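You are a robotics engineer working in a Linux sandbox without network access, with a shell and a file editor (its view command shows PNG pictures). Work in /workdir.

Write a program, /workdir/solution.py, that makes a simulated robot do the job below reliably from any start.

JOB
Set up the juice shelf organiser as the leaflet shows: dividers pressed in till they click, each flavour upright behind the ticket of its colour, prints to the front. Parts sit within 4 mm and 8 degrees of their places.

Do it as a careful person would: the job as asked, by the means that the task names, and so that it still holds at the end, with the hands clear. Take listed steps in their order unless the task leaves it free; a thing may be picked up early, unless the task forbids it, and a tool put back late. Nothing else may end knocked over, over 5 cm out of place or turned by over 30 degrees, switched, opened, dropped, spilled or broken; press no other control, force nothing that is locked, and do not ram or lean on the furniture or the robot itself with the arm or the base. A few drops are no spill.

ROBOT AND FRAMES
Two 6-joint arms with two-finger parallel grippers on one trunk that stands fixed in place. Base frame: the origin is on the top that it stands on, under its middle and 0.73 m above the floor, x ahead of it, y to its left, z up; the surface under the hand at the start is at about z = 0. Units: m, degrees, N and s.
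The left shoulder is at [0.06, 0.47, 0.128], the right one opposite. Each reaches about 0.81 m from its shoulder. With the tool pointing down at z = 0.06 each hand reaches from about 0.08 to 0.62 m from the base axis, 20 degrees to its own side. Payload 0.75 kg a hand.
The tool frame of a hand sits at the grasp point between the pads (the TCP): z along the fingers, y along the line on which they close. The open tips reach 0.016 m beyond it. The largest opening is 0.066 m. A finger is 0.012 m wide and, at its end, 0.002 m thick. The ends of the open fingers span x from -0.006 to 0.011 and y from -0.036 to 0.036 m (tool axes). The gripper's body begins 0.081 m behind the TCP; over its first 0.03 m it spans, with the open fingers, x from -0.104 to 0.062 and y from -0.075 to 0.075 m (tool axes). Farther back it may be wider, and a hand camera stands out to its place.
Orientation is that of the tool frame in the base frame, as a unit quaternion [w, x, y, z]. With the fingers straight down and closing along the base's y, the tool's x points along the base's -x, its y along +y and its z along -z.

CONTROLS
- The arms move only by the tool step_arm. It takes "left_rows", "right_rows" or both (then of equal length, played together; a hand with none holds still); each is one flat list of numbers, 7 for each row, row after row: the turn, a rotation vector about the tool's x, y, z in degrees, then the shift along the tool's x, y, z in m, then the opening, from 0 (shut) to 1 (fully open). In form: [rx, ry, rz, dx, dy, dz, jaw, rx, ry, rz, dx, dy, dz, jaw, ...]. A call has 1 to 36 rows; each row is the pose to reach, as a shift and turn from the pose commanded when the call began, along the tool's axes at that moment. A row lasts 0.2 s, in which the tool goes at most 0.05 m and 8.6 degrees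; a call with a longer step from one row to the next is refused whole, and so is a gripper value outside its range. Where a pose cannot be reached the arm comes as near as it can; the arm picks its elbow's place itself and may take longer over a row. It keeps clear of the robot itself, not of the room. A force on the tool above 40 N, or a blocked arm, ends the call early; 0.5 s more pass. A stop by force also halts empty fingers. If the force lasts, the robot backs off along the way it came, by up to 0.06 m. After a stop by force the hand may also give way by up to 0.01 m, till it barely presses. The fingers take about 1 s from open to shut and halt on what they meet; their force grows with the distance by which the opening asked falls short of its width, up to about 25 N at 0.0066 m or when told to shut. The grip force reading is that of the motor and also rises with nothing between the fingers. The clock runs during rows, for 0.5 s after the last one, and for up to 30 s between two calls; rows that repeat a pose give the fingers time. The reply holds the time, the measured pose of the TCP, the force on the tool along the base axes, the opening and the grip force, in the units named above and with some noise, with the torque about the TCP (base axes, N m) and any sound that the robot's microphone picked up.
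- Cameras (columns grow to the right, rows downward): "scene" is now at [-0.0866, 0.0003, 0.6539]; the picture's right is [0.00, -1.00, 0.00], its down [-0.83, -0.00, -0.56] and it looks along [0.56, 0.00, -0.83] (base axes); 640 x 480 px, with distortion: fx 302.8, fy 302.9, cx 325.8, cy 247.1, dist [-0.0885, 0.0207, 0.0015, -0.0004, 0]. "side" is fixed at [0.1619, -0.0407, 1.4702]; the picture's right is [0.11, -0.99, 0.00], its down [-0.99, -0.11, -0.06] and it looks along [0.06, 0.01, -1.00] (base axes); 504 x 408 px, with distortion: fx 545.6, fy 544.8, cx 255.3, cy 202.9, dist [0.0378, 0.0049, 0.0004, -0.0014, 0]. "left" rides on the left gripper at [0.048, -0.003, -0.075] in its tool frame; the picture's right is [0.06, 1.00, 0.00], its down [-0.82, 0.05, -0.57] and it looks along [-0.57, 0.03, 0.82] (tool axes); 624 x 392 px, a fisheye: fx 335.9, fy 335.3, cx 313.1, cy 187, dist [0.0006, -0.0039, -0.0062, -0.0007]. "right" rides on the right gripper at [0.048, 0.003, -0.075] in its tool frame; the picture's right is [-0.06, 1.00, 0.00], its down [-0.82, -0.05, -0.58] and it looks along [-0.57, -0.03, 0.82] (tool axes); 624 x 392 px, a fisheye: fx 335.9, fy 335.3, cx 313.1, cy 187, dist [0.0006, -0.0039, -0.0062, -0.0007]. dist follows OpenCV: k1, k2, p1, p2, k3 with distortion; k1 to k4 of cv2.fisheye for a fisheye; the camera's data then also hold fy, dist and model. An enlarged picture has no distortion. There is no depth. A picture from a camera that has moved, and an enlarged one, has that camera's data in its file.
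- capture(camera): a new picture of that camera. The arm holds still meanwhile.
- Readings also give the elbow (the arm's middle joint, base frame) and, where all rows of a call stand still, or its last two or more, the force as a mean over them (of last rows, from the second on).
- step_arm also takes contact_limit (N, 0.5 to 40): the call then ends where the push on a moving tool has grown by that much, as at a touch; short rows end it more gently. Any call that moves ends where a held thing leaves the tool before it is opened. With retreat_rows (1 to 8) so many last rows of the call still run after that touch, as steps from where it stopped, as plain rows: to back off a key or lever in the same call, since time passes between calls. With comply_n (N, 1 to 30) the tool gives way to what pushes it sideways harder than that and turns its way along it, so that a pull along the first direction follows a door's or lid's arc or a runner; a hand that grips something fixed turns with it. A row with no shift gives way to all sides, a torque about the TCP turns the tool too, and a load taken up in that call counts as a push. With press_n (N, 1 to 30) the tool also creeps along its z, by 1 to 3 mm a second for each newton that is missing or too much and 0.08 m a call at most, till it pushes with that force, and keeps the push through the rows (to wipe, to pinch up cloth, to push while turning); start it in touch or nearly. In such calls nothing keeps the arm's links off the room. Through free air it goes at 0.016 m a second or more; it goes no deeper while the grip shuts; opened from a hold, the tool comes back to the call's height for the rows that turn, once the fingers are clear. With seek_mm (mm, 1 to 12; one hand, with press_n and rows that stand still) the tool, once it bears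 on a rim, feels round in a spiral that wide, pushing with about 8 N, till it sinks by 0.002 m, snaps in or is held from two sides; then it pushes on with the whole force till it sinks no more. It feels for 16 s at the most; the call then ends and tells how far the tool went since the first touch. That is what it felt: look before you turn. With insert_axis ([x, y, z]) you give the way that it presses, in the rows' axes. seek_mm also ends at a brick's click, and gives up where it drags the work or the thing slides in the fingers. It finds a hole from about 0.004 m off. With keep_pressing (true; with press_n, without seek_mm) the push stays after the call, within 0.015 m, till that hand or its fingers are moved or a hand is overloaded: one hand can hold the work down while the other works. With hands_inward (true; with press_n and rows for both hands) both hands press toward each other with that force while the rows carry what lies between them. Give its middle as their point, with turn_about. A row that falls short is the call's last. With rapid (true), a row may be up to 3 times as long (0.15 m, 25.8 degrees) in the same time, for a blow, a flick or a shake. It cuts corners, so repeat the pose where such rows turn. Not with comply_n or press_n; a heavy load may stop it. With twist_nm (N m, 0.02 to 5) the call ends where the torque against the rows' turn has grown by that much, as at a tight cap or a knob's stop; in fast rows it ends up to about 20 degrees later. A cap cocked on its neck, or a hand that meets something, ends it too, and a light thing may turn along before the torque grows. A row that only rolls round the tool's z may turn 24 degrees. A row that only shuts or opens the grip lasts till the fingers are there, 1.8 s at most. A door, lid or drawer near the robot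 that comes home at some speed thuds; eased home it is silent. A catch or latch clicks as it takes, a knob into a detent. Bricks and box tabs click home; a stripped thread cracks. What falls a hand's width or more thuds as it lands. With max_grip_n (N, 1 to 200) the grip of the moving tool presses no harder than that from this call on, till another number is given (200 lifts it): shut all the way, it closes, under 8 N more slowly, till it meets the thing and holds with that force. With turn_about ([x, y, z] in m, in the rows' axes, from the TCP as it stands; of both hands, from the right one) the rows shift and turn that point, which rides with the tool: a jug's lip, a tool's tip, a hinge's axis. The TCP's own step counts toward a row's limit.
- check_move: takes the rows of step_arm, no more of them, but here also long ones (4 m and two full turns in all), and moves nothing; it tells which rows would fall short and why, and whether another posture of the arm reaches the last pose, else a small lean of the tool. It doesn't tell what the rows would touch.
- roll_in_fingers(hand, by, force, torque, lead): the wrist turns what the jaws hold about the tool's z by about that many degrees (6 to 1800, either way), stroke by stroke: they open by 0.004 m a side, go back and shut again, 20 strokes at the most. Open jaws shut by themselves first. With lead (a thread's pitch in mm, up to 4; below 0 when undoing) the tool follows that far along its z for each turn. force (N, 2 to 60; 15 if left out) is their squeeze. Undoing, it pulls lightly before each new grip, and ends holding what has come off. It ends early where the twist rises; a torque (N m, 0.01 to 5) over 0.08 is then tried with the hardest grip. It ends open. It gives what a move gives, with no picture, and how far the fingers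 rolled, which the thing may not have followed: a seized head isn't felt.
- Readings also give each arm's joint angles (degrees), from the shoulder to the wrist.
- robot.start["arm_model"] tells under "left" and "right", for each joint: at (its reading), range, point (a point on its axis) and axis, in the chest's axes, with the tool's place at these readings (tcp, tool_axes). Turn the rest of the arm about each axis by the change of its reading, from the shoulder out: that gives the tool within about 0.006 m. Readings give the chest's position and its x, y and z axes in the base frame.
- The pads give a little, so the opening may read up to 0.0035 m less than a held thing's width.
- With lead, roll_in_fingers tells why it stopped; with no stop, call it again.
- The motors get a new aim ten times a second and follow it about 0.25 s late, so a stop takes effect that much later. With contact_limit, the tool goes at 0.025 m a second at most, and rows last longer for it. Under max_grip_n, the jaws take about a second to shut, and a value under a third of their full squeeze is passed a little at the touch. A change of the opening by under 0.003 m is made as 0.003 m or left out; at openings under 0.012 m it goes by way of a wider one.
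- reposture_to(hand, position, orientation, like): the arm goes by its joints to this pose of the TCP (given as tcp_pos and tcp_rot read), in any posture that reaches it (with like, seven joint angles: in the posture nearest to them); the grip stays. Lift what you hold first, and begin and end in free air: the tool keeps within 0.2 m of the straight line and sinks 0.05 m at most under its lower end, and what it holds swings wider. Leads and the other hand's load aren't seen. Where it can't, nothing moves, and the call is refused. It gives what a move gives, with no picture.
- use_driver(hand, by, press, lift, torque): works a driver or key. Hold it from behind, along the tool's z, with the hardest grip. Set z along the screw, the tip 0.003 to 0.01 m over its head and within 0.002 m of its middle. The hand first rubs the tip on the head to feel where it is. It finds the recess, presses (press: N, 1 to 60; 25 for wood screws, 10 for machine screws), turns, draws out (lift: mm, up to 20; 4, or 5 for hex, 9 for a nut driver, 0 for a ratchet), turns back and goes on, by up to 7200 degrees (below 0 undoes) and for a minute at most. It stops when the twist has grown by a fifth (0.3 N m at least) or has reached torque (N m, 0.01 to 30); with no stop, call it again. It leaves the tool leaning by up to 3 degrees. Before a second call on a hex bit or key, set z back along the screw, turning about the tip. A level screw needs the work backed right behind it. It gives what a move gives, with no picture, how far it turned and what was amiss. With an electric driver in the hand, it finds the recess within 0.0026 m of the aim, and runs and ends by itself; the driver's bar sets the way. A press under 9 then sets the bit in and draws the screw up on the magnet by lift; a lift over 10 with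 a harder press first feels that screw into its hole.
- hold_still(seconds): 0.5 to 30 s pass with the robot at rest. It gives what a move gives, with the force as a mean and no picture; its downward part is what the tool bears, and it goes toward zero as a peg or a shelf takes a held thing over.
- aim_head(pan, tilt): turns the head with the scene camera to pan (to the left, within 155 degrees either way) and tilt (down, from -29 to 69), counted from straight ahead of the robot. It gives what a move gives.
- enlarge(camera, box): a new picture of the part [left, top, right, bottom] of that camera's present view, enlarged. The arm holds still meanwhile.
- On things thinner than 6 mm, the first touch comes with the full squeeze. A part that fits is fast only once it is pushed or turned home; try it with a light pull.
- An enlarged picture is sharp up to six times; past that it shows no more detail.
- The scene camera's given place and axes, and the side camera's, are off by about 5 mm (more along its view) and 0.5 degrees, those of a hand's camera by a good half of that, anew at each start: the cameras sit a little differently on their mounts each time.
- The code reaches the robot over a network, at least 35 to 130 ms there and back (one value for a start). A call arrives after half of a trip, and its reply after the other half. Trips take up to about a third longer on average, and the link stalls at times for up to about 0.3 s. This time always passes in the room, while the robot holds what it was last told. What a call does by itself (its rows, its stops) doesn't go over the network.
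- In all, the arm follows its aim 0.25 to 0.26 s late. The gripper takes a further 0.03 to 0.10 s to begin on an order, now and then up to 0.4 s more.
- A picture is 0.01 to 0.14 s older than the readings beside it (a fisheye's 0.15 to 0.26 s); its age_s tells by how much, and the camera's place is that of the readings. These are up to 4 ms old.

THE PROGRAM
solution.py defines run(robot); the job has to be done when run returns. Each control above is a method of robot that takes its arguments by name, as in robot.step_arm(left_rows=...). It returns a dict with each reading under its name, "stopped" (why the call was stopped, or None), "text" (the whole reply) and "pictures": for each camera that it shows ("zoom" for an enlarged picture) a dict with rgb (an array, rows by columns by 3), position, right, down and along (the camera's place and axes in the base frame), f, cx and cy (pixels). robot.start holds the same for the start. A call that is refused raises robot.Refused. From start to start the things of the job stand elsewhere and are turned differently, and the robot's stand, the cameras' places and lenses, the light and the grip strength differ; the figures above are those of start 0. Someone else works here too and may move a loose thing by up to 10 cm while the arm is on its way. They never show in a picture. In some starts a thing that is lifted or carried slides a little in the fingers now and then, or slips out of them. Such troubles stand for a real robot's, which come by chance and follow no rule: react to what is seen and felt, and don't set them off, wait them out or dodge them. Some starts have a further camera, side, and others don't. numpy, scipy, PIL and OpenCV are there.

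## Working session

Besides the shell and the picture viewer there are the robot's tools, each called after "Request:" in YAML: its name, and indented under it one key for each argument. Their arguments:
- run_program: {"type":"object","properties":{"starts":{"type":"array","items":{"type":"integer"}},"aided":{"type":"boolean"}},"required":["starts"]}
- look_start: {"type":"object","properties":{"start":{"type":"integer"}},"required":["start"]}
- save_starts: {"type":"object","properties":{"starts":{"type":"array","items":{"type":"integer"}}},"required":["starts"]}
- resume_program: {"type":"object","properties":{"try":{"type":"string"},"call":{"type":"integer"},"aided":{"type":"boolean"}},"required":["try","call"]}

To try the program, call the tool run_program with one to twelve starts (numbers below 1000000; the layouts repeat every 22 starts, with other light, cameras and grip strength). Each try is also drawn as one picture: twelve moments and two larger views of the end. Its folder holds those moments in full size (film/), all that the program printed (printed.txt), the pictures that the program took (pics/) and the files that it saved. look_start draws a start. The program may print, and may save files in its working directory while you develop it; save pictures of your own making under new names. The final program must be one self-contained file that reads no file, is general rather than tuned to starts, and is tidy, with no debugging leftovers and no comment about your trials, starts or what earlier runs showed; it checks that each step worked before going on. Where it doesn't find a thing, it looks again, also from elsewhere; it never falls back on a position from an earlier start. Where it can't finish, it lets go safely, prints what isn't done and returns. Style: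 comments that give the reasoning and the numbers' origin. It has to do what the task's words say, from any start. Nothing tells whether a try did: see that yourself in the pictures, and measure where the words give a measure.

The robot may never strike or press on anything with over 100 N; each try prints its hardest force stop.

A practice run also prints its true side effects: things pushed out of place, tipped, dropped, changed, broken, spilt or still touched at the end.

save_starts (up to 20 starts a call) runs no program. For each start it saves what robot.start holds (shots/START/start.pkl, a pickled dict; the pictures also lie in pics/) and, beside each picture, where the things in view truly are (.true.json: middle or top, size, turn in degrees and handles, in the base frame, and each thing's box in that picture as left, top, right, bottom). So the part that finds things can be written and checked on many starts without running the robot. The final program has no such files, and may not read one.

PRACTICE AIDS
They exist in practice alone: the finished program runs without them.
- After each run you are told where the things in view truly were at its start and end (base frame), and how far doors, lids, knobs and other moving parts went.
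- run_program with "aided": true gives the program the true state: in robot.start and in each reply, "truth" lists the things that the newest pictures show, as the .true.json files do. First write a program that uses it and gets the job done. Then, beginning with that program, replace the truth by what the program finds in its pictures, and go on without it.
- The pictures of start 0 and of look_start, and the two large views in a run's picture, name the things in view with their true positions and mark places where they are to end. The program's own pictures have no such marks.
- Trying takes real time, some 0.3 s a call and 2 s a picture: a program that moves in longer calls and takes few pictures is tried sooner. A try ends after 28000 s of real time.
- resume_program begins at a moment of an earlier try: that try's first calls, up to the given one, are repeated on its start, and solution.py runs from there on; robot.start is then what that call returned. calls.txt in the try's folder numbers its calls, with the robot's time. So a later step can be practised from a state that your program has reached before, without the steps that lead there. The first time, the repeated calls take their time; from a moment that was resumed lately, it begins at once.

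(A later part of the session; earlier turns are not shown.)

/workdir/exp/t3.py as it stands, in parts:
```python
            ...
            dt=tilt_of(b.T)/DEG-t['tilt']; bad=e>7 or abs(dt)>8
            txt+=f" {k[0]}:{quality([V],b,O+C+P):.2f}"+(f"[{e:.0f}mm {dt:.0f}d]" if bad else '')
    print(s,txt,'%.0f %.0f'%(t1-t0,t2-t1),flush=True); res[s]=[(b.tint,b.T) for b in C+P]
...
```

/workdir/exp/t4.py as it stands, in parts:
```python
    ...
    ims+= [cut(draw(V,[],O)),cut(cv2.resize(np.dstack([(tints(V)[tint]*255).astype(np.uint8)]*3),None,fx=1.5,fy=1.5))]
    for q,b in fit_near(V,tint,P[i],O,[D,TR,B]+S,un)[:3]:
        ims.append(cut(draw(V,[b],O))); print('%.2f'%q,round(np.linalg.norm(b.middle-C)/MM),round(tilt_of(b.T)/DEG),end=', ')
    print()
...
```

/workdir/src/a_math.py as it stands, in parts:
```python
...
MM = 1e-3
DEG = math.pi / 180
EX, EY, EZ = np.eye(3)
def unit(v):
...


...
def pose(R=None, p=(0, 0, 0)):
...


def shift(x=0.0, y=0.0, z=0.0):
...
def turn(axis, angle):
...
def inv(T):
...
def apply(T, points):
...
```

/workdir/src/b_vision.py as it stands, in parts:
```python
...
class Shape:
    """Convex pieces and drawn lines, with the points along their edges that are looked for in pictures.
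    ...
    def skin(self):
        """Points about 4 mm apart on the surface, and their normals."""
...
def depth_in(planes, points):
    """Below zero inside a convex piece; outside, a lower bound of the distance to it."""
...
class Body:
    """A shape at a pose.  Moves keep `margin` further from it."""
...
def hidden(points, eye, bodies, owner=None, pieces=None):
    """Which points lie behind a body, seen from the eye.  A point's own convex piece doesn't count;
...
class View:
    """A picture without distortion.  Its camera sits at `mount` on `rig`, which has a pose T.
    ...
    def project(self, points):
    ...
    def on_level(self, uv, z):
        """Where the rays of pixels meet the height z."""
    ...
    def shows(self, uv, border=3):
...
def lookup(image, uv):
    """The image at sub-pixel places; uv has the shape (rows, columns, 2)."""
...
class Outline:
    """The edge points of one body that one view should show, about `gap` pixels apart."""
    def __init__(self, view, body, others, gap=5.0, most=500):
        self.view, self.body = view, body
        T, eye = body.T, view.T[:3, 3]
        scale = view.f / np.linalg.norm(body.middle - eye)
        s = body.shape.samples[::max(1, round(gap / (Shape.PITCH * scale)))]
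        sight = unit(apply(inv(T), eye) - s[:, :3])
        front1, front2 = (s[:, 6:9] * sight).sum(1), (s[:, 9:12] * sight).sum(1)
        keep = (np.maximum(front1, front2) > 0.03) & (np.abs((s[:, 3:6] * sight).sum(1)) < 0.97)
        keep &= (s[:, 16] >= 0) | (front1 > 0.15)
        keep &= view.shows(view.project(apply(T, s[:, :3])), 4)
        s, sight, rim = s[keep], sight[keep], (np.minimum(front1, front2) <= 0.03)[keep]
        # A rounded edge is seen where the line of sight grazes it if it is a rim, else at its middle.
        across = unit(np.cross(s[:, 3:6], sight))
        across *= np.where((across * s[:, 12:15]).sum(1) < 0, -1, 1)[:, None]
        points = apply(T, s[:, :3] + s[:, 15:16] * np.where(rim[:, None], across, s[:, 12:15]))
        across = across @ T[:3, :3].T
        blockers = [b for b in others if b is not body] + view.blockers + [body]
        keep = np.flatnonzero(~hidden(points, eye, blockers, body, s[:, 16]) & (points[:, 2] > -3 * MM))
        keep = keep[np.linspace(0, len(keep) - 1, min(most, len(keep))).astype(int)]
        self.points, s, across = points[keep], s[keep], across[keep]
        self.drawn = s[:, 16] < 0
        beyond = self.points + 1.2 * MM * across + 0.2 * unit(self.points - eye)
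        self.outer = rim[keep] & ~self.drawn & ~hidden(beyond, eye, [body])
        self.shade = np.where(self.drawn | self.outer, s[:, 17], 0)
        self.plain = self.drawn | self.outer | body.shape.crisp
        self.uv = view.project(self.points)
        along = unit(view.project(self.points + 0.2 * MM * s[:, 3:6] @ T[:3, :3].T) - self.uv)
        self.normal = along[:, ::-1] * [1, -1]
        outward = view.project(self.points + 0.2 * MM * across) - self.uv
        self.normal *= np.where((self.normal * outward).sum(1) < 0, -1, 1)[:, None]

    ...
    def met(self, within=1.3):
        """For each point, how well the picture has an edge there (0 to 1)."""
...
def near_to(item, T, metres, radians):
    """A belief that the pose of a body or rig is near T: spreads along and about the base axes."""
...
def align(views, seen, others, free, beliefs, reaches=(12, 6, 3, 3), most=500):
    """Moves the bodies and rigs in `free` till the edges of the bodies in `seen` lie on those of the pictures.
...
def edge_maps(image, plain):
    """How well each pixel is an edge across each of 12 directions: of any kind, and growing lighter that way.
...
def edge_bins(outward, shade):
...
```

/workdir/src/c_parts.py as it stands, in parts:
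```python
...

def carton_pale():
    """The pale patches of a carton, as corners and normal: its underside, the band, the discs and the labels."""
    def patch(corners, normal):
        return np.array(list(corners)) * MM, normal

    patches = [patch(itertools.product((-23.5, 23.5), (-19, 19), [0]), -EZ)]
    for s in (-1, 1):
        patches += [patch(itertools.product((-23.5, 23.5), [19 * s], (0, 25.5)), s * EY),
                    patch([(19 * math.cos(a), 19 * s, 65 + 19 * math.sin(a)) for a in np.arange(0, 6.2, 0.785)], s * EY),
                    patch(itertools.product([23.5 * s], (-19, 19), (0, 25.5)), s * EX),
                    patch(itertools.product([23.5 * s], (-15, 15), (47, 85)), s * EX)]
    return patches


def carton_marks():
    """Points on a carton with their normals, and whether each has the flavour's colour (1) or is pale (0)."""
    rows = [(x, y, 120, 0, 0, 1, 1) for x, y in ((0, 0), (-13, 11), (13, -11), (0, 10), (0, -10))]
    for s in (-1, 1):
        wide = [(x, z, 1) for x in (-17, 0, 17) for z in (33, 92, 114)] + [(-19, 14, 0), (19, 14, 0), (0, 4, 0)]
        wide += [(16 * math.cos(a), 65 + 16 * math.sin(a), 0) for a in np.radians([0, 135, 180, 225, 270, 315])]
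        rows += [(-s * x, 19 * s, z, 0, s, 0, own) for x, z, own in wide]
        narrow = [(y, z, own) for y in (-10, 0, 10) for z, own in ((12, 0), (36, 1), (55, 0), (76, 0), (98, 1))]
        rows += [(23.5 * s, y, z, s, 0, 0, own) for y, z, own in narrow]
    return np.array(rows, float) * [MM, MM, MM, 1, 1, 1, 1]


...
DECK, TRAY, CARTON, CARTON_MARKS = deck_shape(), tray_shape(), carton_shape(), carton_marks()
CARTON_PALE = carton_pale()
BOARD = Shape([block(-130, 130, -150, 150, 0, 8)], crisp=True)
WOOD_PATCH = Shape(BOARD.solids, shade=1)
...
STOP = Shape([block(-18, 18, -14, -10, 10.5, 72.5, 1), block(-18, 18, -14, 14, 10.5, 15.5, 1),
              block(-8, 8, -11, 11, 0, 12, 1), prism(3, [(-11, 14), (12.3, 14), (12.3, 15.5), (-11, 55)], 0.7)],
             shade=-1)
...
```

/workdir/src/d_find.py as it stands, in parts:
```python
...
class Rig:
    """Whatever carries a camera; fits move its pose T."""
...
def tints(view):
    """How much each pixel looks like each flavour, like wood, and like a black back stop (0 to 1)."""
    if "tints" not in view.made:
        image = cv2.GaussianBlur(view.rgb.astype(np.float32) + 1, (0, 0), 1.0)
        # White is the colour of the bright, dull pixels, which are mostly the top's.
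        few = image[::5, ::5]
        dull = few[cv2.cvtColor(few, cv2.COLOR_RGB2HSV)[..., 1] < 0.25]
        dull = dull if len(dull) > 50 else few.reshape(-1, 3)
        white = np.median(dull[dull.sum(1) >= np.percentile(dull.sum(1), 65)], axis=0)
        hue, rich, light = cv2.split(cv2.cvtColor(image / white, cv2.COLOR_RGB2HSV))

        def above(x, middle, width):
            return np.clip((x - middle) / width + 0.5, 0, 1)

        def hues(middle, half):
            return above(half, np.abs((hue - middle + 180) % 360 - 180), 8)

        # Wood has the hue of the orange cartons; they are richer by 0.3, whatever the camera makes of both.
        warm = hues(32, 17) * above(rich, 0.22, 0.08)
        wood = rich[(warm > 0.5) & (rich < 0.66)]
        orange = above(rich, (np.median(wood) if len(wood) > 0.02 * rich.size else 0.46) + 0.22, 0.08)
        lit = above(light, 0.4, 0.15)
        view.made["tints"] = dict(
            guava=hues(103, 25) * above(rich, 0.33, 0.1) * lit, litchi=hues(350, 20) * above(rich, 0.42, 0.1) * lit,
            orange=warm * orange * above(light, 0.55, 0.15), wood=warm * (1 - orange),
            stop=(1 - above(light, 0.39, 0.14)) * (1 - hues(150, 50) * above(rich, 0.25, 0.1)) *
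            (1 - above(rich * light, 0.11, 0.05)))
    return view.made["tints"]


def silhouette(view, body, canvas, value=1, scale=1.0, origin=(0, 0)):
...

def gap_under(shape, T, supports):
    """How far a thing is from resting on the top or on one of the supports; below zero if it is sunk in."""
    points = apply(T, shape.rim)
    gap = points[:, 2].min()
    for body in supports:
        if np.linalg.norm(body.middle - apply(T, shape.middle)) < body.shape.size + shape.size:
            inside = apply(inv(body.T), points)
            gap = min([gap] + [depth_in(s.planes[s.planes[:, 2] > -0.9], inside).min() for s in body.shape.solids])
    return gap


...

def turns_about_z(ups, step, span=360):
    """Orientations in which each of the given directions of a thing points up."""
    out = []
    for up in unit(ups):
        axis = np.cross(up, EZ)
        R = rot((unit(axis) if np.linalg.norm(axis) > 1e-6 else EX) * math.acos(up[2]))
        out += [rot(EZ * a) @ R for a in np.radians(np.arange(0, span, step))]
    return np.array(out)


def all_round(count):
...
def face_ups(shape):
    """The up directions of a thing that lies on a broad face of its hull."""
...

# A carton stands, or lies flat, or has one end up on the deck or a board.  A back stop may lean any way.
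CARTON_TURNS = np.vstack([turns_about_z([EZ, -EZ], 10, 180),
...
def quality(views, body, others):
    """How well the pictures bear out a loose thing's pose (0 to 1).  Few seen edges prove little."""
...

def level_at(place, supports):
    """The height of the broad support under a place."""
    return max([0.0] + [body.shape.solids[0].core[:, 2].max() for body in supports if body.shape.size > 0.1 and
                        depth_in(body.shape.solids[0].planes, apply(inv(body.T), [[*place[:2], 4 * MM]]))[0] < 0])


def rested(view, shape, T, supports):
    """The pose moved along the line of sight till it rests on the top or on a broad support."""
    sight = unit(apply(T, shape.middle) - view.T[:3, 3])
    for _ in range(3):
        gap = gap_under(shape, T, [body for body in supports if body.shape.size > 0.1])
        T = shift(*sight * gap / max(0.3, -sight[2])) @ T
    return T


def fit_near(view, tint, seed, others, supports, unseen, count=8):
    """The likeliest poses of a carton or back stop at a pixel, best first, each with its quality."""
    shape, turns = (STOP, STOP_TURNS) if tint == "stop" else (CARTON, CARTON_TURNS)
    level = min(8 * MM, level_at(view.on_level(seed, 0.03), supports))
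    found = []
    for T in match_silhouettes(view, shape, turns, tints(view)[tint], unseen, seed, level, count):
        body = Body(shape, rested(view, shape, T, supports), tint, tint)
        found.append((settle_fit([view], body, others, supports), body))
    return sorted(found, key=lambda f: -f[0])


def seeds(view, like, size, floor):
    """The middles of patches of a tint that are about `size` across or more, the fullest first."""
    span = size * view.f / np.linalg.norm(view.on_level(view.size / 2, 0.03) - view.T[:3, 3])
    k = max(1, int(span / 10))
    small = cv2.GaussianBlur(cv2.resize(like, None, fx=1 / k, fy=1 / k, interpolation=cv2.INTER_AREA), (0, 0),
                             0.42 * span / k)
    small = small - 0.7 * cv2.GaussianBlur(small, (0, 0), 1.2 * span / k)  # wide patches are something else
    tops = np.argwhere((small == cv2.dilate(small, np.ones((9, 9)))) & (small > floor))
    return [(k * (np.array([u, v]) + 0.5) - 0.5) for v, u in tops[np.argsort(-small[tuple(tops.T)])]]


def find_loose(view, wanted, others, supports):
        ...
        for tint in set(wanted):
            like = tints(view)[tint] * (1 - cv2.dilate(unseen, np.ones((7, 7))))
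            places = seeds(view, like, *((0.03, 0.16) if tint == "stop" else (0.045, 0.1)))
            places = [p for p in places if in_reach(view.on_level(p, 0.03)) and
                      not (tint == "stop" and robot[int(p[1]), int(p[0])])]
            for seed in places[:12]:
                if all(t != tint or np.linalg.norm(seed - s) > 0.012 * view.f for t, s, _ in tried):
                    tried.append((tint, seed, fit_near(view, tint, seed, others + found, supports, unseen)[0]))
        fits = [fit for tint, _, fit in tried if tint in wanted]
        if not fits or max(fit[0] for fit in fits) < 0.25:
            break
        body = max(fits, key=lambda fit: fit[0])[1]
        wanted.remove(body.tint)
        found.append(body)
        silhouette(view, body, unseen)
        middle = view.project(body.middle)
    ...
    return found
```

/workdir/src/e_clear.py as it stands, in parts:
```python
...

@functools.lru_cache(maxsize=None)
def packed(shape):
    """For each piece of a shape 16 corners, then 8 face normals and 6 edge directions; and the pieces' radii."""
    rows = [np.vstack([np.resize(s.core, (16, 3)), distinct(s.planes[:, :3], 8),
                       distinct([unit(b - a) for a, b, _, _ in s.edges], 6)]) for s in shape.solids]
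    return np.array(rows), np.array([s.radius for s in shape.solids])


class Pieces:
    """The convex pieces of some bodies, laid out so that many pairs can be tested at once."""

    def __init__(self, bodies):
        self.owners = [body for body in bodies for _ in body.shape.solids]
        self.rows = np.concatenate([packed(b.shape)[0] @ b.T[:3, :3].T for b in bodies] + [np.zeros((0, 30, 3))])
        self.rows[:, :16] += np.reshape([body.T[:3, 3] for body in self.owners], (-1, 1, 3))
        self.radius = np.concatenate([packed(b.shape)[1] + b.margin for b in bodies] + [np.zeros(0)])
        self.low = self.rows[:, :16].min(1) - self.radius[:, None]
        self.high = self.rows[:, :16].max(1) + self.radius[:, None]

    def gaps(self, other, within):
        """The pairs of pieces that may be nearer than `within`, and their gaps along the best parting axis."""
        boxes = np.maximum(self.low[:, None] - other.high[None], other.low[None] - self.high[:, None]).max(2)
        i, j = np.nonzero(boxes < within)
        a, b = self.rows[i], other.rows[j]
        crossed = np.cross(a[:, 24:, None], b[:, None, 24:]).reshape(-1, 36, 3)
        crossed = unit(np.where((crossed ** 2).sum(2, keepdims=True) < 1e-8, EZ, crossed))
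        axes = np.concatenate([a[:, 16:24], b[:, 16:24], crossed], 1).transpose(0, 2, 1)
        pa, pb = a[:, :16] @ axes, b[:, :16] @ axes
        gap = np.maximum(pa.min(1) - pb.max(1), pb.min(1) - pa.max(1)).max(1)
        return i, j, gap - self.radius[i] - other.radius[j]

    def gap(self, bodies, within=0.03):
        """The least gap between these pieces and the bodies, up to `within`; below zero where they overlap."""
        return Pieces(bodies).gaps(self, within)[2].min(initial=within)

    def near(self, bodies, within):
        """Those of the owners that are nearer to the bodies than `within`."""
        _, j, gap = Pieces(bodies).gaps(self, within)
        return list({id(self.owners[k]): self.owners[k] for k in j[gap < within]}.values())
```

View /workdir/v/a.png

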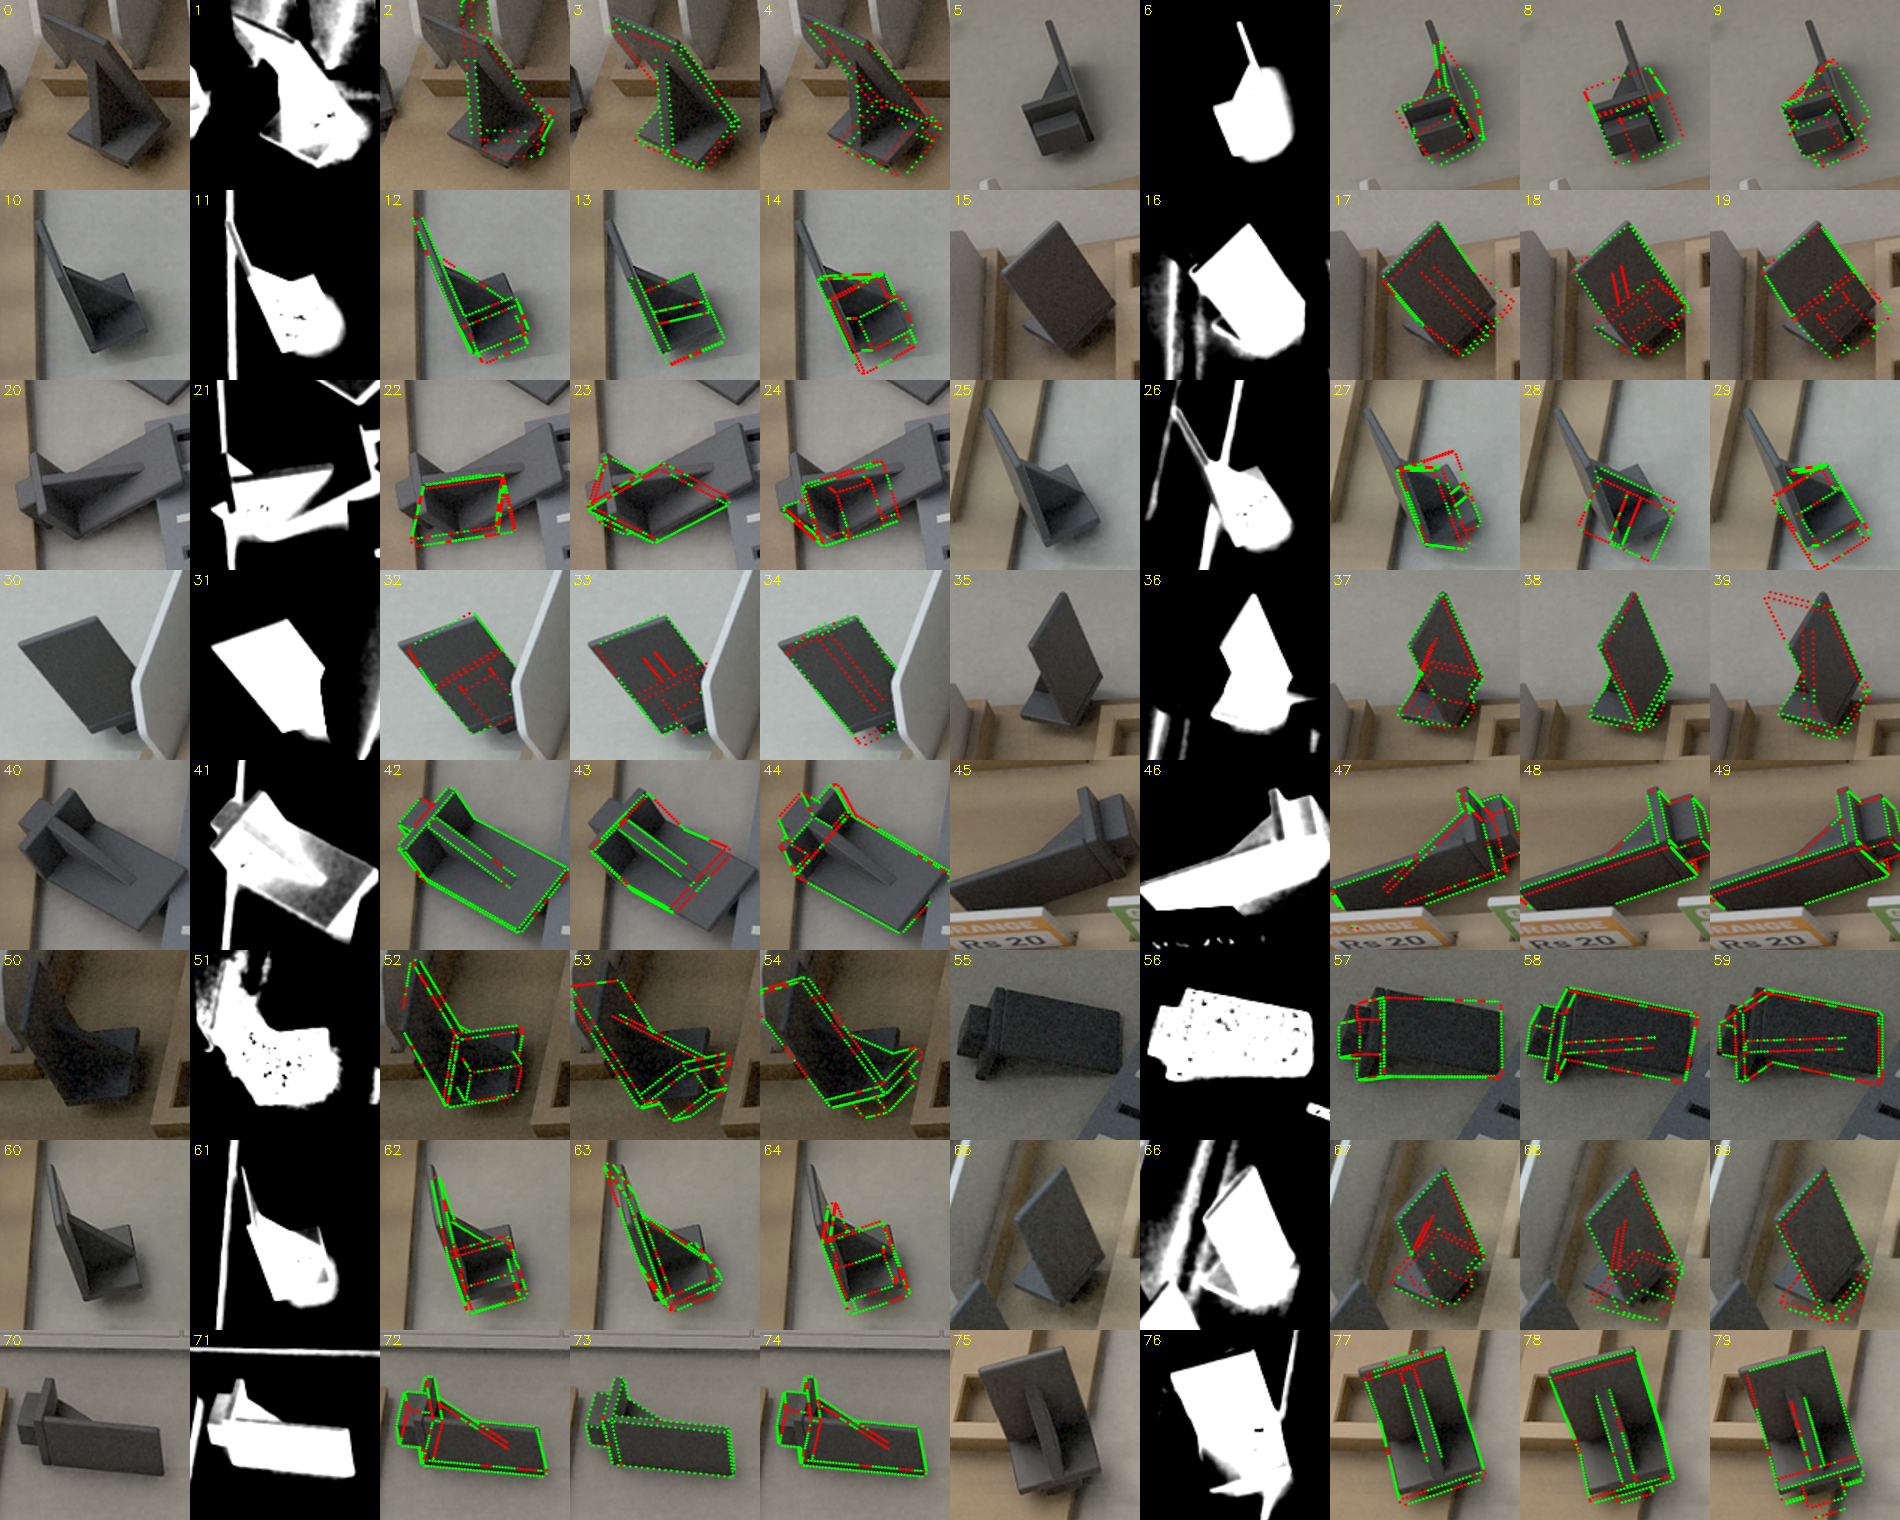

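```bash
cd /workdir && cp src/d_find.py exp/d_find_sil.py && python3 - <<'E'
s=open('/workdir/src/b_vision.py').read()
s=s.replace("        s = body.shape.samples[::max(1, round(gap / (Shape.PITCH * scale)))]\n","        stride = max(1, round(gap / (Shape.PITCH * scale)))\n        s = body.shape.samples[::stride]\n")
s=s.replace('''        keep = keep[np.linspace(0, len(keep) - 1, min(most, len(keep))).astype(int)]
        self.points, s, across = points[keep], s[keep], across[keep]
''','''        spacing = Shape.PITCH * stride * max(1.0, len(keep) / most)
        keep = keep[np.linspace(0, len(keep) - 1, min(most, len(keep))).astype(int)]
        self.points, s, across = points[keep], s[keep], across[keep]
        self.tangent, self.across = s[:, 3:6] @ T[:3, :3].T, across
        self.length = spacing * np.sqrt(1 - (s[:, 3:6] * sight[keep]).sum(1) ** 2)  # as seen, for each point
''')
s=s.replace("0.2 * MM * s[:, 3:6] @ T[:3, :3].T)","0.2 * MM * self.tangent)")
open('/workdir/src/b_vision.py','w').write(s)

s=open('/workdir/src/c_parts.py').read()
a=s.index("def carton_pale"); b=s.index("def carton_marks")
s=s[:a]+s[b:]
s=s.replace("CARTON_PALE = carton_pale()\n","")
open('/workdir/src/c_parts.py','w').write(s)

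s=open('/workdir/src/d_find.py').read()
a=s.index("# A carton stands"); b=s.index("def level_at")
s=s[:a]+'''@functools.lru_cache(maxsize=None)
def attitudes(shape):
    """The orientations to try for a loose thing, and which of them are rests on a flat top.  Leaning on something,
    a thing mostly keeps one of its edges on the top, so it is tipped about one of its own axes."""
    flat = turns_about_z(face_ups(shape), 5)
    angles = np.radians(np.arange(0, 360, 12))
    tipped = [math.cos(a) * u + math.sin(a) * v for a in angles for u, v in ((EZ, EX), (EZ, EY))]
    leaning = turns_about_z(tipped if shape is not STOP else np.vstack([tipped, all_round(60)]), 12)
    return np.vstack([flat, leaning]), np.arange(len(flat) + len(leaning)) < len(flat)


def marks_of(shape):
    """Points on a shape with their normals, and whether each has the thing's tint (1) or not (0)."""
    return CARTON_MARKS if shape is CARTON else np.c_[shape.skin[::5], np.ones(len(shape.skin[::5]))]


@functools.lru_cache(maxsize=None)
def aspects(shape):
    """How a shape looks from 300 directions: 60 points on its edges (place, tangent, outward, shade, length, whether
    plain) and 24 on its faces (place, tint), and the area that it covers."""
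    sights, edges, faces, areas = all_round(300), [], [], []
    body, marks = Body(shape, shift(z=1)), marks_of(shape)
    for sight in sights:
        eye = body.middle + 0.5 * sight
        camera = pose(turns_about_z([-sight], 360)[0].T, eye)
        view = View(np.zeros((400, 400, 3), np.uint8), 1000, (200, 200), Rig(camera))
        line = Outline(view, body, [], gap=3)
        pick = np.searchsorted(np.cumsum(line.length), (np.arange(60) + 0.5) / 60 * line.length.sum())
        edges.append(np.c_[line.points - body.middle, line.tangent, line.across, line.shade,
                           np.full(len(line), line.length.sum() / 60), line.plain][pick])
        seen = np.maximum(marks[:, 3:6] @ sight, 0) * ~hidden(apply(body.T, marks[:, :3]), eye, [body])
        pick = np.searchsorted(np.cumsum(seen), (np.arange(24) + 0.5) / 24 * seen.sum())
        faces.append(np.c_[marks[:, :3] - shape.middle, marks[:, 6]][pick])
        areas.append(silhouette(view, body, view.rgb[..., 0].copy()).sum() * (0.5 / 1000) ** 2)
    return sights, np.array(edges), np.array(faces), np.array(areas)


# Evidence for a pose is counted in metres of edge.  Any line meets some edge by chance, which is taken off: more for
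# outlines, which have to show, than for creases, which may not.  A square centimetre of the right tint is worth 1 cm.
CHANCE_PLAIN, CHANCE_CREASE, TINT_WORTH = 0.42, 0.3, 100.0


def match_aspects(view, shape, like, unseen, seed, level, count):
    """The poses near the pixel `seed`, on a support at the height `level`, in which a shape's edges and tint best
    meet the picture's.  Pixels that are `unseen` count for nothing."""
    turns, flat = attitudes(shape)
    sights, edges, faces, areas = aspects(shape)
    play, half = 13, 40  # in cells, of which 22 make the shape's radius
    cell = shape.size / 22 * view.f / apply(inv(view.T), view.on_level(seed, level + 0.5 * shape.size))[2]
    grid = np.stack(np.meshgrid(*[np.arange(-half, half, 0.5) * cell] * 2), -1) + seed
    maps = edge_maps(lookup(view.level(max(0.8, round(0.35 * cell, 1))), grid), 0.04).reshape(24, *grid.shape[:2])
    maps = np.array([cv2.blur(cv2.dilate(m, np.ones((3, 3))), (3, 3))[::2, ::2] for m in maps]) - CHANCE_PLAIN
    tint = cv2.blur(lookup(like, grid), (3, 3))[::2, ::2] - 0.5
    maps = np.concatenate([maps, maps[::2] + CHANCE_PLAIN - CHANCE_CREASE, [-tint, tint]])
    maps *= (1 - lookup(unseen, grid[::2, ::2])) * view.shows(grid[::2, ::2])
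    windows = np.lib.stride_tricks.sliding_window_view(maps, (2 * play + 1,) * 2, axis=(1, 2))

    lowest = np.einsum("nj,pj->np", turns[:, 2], shape.corners - shape.middle).min(1)
    middles = view.on_level(np.tile(seed, (len(turns), 1)), level - lowest)
    nearest = (np.einsum("nij,ni->nj", turns, view.T[:3, 3] - middles) @ sights.T).argmax(1)
    edges, faces = edges[nearest], faces[nearest]

    def placed(local):
        return view.project(np.einsum("nij,npj->npi", turns, local) + middles[:, None])

    uv = placed(edges[..., :3])
    normal = (placed(edges[..., :3] + MM * edges[..., 3:6]) - uv)[..., ::-1] * [1, -1]
    normal *= np.where(((placed(edges[..., :3] + MM * edges[..., 6:9]) - uv) * normal).sum(2) < 0, -1, 1)[..., None]
    bins = edge_bins(normal.reshape(-1, 2), edges[..., 9].ravel()).reshape(uv.shape[:2])
    channels = np.c_[np.where(edges[..., 11] > 0, 2 * bins + (edges[..., 9] != 0), 24 + bins), 36 + faces[..., 3]]
    worth = np.c_[edges[..., 10], np.repeat(areas[nearest, None] * TINT_WORTH / 24, 24, 1)].astype(np.float32)
    cells = np.round((np.hstack([uv, placed(faces[..., :3])]) - seed) / cell + half - play).astype(int)
    cells = cells.clip(0, windows.shape[1] - 1)
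    score = np.zeros((len(turns), 2 * play + 1, 2 * play + 1), np.float32)
    for channel, weight, (u, v) in zip(channels.astype(int).T, worth.T, cells.transpose(1, 2, 0)):
        score += weight[:, None, None] * windows[channel, v, u]

    poses, score = [], score.reshape(len(turns), -1)
    for group, most in ((flat, count // 2), (~flat, count)):
        for k in np.flatnonzero(group)[np.argsort(-score[group].max(1))[:60]]:
            v, u = divmod(score[k].argmax(), 2 * play + 1)
            middle = view.on_level(seed + (np.array([u, v]) - play) * cell, level - lowest[k])
            T = pose(turns[k], middle - turns[k] @ shape.middle)
            if len(poses) < most and not any(alike(shape, T, other) for other in poses):
                poses.append(T)
    return poses


def alike(shape, A, B):
    """Whether two poses of a shape look much the same.  All but a back stop look the same when turned about."""
    twins = [B] if shape is STOP else [B, B @ turn(EZ, math.pi)]
    return any(np.abs(apply(A, shape.corners) - apply(T, shape.corners)).max() < 0.25 * shape.size for T in twins)


def tint_agreement(view, body, others):
    """The share of a thing's seen face that has the tint that it should have, and the share that is seen."""
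    marks = marks_of(body.shape)
    points, eye = apply(body.T, marks[:, :3]), view.T[:3, 3]
    facing = np.maximum((marks[:, 3:6] @ body.T[:3, :3].T * unit(eye - points)).sum(1), 0)
    facing *= ~hidden(points, eye, [body])
    uv = view.project(points)
    seen = facing * view.shows(uv) * ~hidden(points, eye, [b for b in others if b is not body] + view.blockers)
    if body.tint not in tints(view) or seen.sum() < 1:
        return 0.5, 0.0
    agreed = 1 - np.abs(lookup(tints(view)[body.tint], uv[None])[0] - marks[:, 6])
    return agreed @ seen / seen.sum(), seen.sum() / facing.sum()


def evidence(views, body, others):
    """How much the pictures speak for a loose thing's pose, and that as a share of the most that they could."""
    total = most = 0.0
    for view in views:
        line = Outline(view, body, others, gap=3)
        if len(line):
            chance = np.where(line.plain, CHANCE_PLAIN, CHANCE_CREASE)
            within = max(1.3, 0.4 * MM * view.f / np.linalg.norm(body.middle - view.T[:3, 3]))
            agreed, seen = tint_agreement(view, body, others)
            sights, _, _, areas = aspects(body.shape)
            area = seen * TINT_WORTH * areas[(sights @ body.T[:3, :3].T @ (view.T[:3, 3] - body.middle)).argmax()]
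            total += line.length @ (line.met(within) - chance) + area * (agreed - 0.5)
            most += line.length @ (1 - chance) + area * 0.5
    return total, total / (most + 0.02)


def unsteadiness(body, supports):
    """How far a thing's middle is from standing over the points on which it touches, and how far it is sunk in."""
    points = apply(body.T, body.shape.rim)
    gaps = gaps_under(points, supports)
    touching = points[gaps < max(gaps.min(), 0) + 2.5 * MM, :2] - body.middle[:2]
    ways = np.array([(math.cos(a), math.sin(a)) for a in np.radians(np.arange(0, 360, 15))])
    return max(0.0, (touching @ ways.T).min(0).max() - 3 * MM) + max(0.0, abs(gaps.min()) - MM)


def settle_fit(views, body, others, supports, reaches=(8, 6, 4, 3, 3)):
    """Fits a loose thing's pose.  Returns its evidence, less some if it couldn't rest so, and its share."""
    beliefs = [near_to(body, body.T, 8 * MM, 6 * DEG), rests(body, supports)]
    align(views, [body], others, [body], beliefs, reaches, most=220)
    total, share = evidence(views, body, others)
    return total - 5 * len(views) * min(unsteadiness(body, supports), 12 * MM), share


'''+s[b:]
a=s.index("def gap_under"); b=s.index("def turns_about_z")
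s=s[:a]+'''def gaps_under(points, supports):
    """How far each point is from the top or the nearest of the supports; below zero if it is sunk in."""
    gaps, middle = points[:, 2], points.mean(0)
    for body in supports:
        if np.linalg.norm(body.middle - middle) < body.shape.size + 0.08:
            inside = apply(inv(body.T), points)
            for solid in body.shape.solids:
                under = solid.planes[:, 2] < -0.9 if body.shape.size > 0.1 else np.zeros(len(solid.planes), bool)
                gaps = np.minimum(gaps, depth_in(solid.planes[~under], inside))
    return gaps


def rests(body, supports, spread=0.5 * MM):
    return [body], lambda T: gaps_under(apply(T, body.shape.rim), supports).min(keepdims=True) / spread


'''+s[b:]
s=s.replace("gap = gap_under(shape, T, [body for body in supports if body.shape.size > 0.1])","gap = gaps_under(apply(T, shape.rim), [body for body in supports if body.shape.size > 0.1]).min()")
a=s.index("def fit_near"); b=s.index("def seeds")
s=s[:a]+'''def fit_near(view, tint, seed, others, supports, unseen, count=12):
    """The likeliest poses of a carton or back stop at a pixel, best first, each with its evidence and share."""
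    shape = STOP if tint == "stop" else CARTON
    level = min(8 * MM, level_at(view.on_level(seed, 0.03), supports))
    found = []
    for T in match_aspects(view, shape, tints(view)[tint], unseen, seed, level, count):
        body = Body(shape, rested(view, shape, T, supports), tint, tint)
        found.append((*settle_fit([view], body, others, supports), body))
    return sorted(found, key=lambda f: -f[0])


'''+s[b:]
s=s.replace('''        fits = [fit for tint, _, fit in tried if tint in wanted]
        if not fits or max(fit[0] for fit in fits) < 0.25:
            break
        body = max(fits, key=lambda fit: fit[0])[1]''','''        fits = [fit for tint, _, fit in tried if tint in wanted and fit[1] > 0.25]
        if not fits:
            break
        body = max(fits, key=lambda fit: fit[0])[2]''')
s=s.replace("above(light, 0.39, 0.14)","above(light, 0.42, 0.16)")
open('/workdir/src/d_find.py','w').write(s)
s=open('/workdir/exp/t4.py').read()
s=s.replace("for q,b in fit_near","for q,sh,b in fit_near").replace("print('%.2f'%q,","print('%.0f %.2f'%(q/MM,sh),")
open('/workdir/exp/t4.py','w').write(s)
s=open('/workdir/exp/t3.py').read()
s=s.replace("quality([V],b,O+C+P):.2f","evidence([V],b,O+C+P)[1]:.2f")
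open('/workdir/exp/t3.py','w').write(s)
E
time ./py exp/t4.py 1:2 3:0 5:1 6:0 6:1 8:0 8:2 9:0 9:1 9:2 10:0 10:2 13:2 17:2 20:0 20:1
```

```text
1:2 stop seed 3 [18. 11.] 0 | 171 0.48 4 3, 124 0.40 8 45, 118 0.34 6 2, 
3:0 stop seed 2 [15. 14.] 90 | 209 0.77 2 89, 157 0.53 29 3, 140 0.54 8 74, 
5:1 stop seed 6 [10. 19.] 0 | 180 0.69 1 1, 147 0.56 3 22, 132 0.37 6 10, 
6:0 stop seed 0 [10.  7.] 4 | 194 0.55 1 5, 100 0.26 12 11, 98 0.28 22 76, 
6:1 stop seed 5 [-8. 19.] 69 | 102 0.23 5 68, 79 0.29 30 81, 69 0.24 18 55, 
8:0 stop seed 5 [ 8. 23.] 0 | 205 0.62 1 1, 197 0.55 2 20, 174 0.53 3 6, 
8:2 stop seed 3 [-6.  7.] 0 | 82 0.34 4 2, 76 0.27 42 89, 72 0.41 26 96, 
9:0 stop seed 1 [14. 10.] 0 | 200 0.57 1 1, 197 0.57 1 1, 122 0.35 4 7, 
9:1 stop seed 0 [-11.  -2.] 81 | 211 0.61 2 85, 205 0.59 4 87, 179 0.56 2 73, 
9:2 stop seed 3 [29.  1.] 90 | 251 0.70 2 90, 243 0.68 2 92, 167 0.48 8 74, 
10:0 stop seed 1 [-2. 12.] 0 | 204 0.57 6 4, 141 0.39 1 12, 132 0.36 6 12, 
10:2 stop seed 0 [-12.  -5.] 113 | 277 0.68 4 113, 239 0.60 4 111, 195 0.44 10 91, 
13:2 stop seed 8 [ 7. 19.] 0 | 207 0.66 2 1, 132 0.37 21 89, 131 0.44 22 90, 
17:2 stop seed 10 [ 8. 10.] 0 | 168 0.50 1 3, 120 0.31 13 84, 104 0.26 3 0, 
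20:0 stop seed 10 [-19.   7.] 90 | 295 0.78 1 90, 222 0.59 2 90, 185 0.63 10 103, 
20:1 stop seed 2 [ 1. -6.] 0 | 252 0.63 1 0, 216 0.58 4 6, 192 0.47 14 73, 
real	0m17.535s
user	0m16.399s
sys	0m1.514s
```

```bash
cd /workdir && (./py exp/t3.py > v/t3.txt 2>&1; cat v/t3.txt)
```

```text
0  s:0.55 s:0.80 s:0.39 g:0.77 l:0.78 o:0.75 g:0.84 l:0.82 o:0.79 6 11
1  s:0.74 s:0.71 s:0.48 g:0.80 l:0.76 o:0.64 g:0.89 l:0.70 o:0.80 5 10
2  s:0.74 s:0.72 s:0.68 g:0.87 l:0.77 o:0.81 g:0.79 l:0.77 o:0.82 6 9
3  s:0.77 s:0.70 s:0.66 g:0.74 l:0.65 o:0.77 g:0.78 l:0.76 o:0.79 8 10
4  s:0.51 s:0.73 s:0.73 g:0.71 l:0.80 o:0.73 g:0.77 l:0.82 o:0.76 6 9
5  s:0.63 s:0.69 s:0.71 g:0.47 l:0.82 o:0.91 g:0.79 l:0.79 o:0.77 6 8
6  s:0.55 s:0.69[92mm 22d] s:0.69 g:0.68 l:0.82 o:0.77 g:0.77 l:0.67 o:0.86 7 8
7  s:0.73 s:0.71 s:0.69 g:0.73 l:0.73 o:0.78 g:0.70 l:0.74 o:0.68 5 10
8  s:0.62 s:0.58 s:0.58[190mm 30d] g:0.71 l:0.78 o:0.59 g:0.78 l:0.80 o:0.85 5 9
9  s:0.57 s:0.61 s:0.70 g:0.90 l:0.83 o:0.71 g:0.65 l:0.69 o:0.82 5 8
10  s:0.57 s:0.65 s:0.68 g:0.78 l:0.84 o:0.66 g:0.72 l:0.77 o:0.77 8 8
11  s:0.60[2mm 15d] s:0.78 s:0.50 g:0.80 l:0.76 o:0.89 g:0.63 l:0.81 o:0.80 7 10
12  s:0.72 s:0.66 s:0.61[15mm 1d] g:0.66 l:0.85 o:0.89 g:0.84 l:0.70 o:0.71 5 9
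13  s:0.66 s:0.46 s:0.66 g:0.66 l:0.74 o:0.62 g:0.75 l:0.74 o:0.89 5 10
14  s:0.58 s:0.61 s:0.60[5mm 16d] g:0.70 l:0.70 o:0.81 g:0.76 l:0.80 o:0.82 6 10
15  s:0.60[15mm 1d] s:0.68 s:0.59 g:0.79 l:0.86 o:0.81 g:0.80 l:0.90 o:0.74 5 10
16  s:0.44 s:0.69 s:0.59 g:0.75 l:0.85 o:0.69 g:0.64 l:0.84 o:0.88 6 9
17  s:0.57 s:0.67 s:0.50 g:0.79 l:0.62 o:0.64 g:0.74 l:0.80 o:0.78 6 9
18  s:0.76 s:0.50 s:0.62 g:0.74 l:0.75 o:0.82 g:0.79 l:0.85 o:0.72 6 11
19  s:0.69 s:0.56 s:0.40 g:0.70 l:0.71 o:0.74 g:0.81 l:0.73 o:0.70 6 9
20  s:0.78 s:0.63 s:0.55 g:0.82 l:0.81 o:0.85 g:0.73 l:0.75 o:0.77 6 8
21  s:0.64 s:0.50 s:0.59 g:0.71 l:0.80 o:0.71 g:0.51 l:0.79 o:0.76 7 9
```

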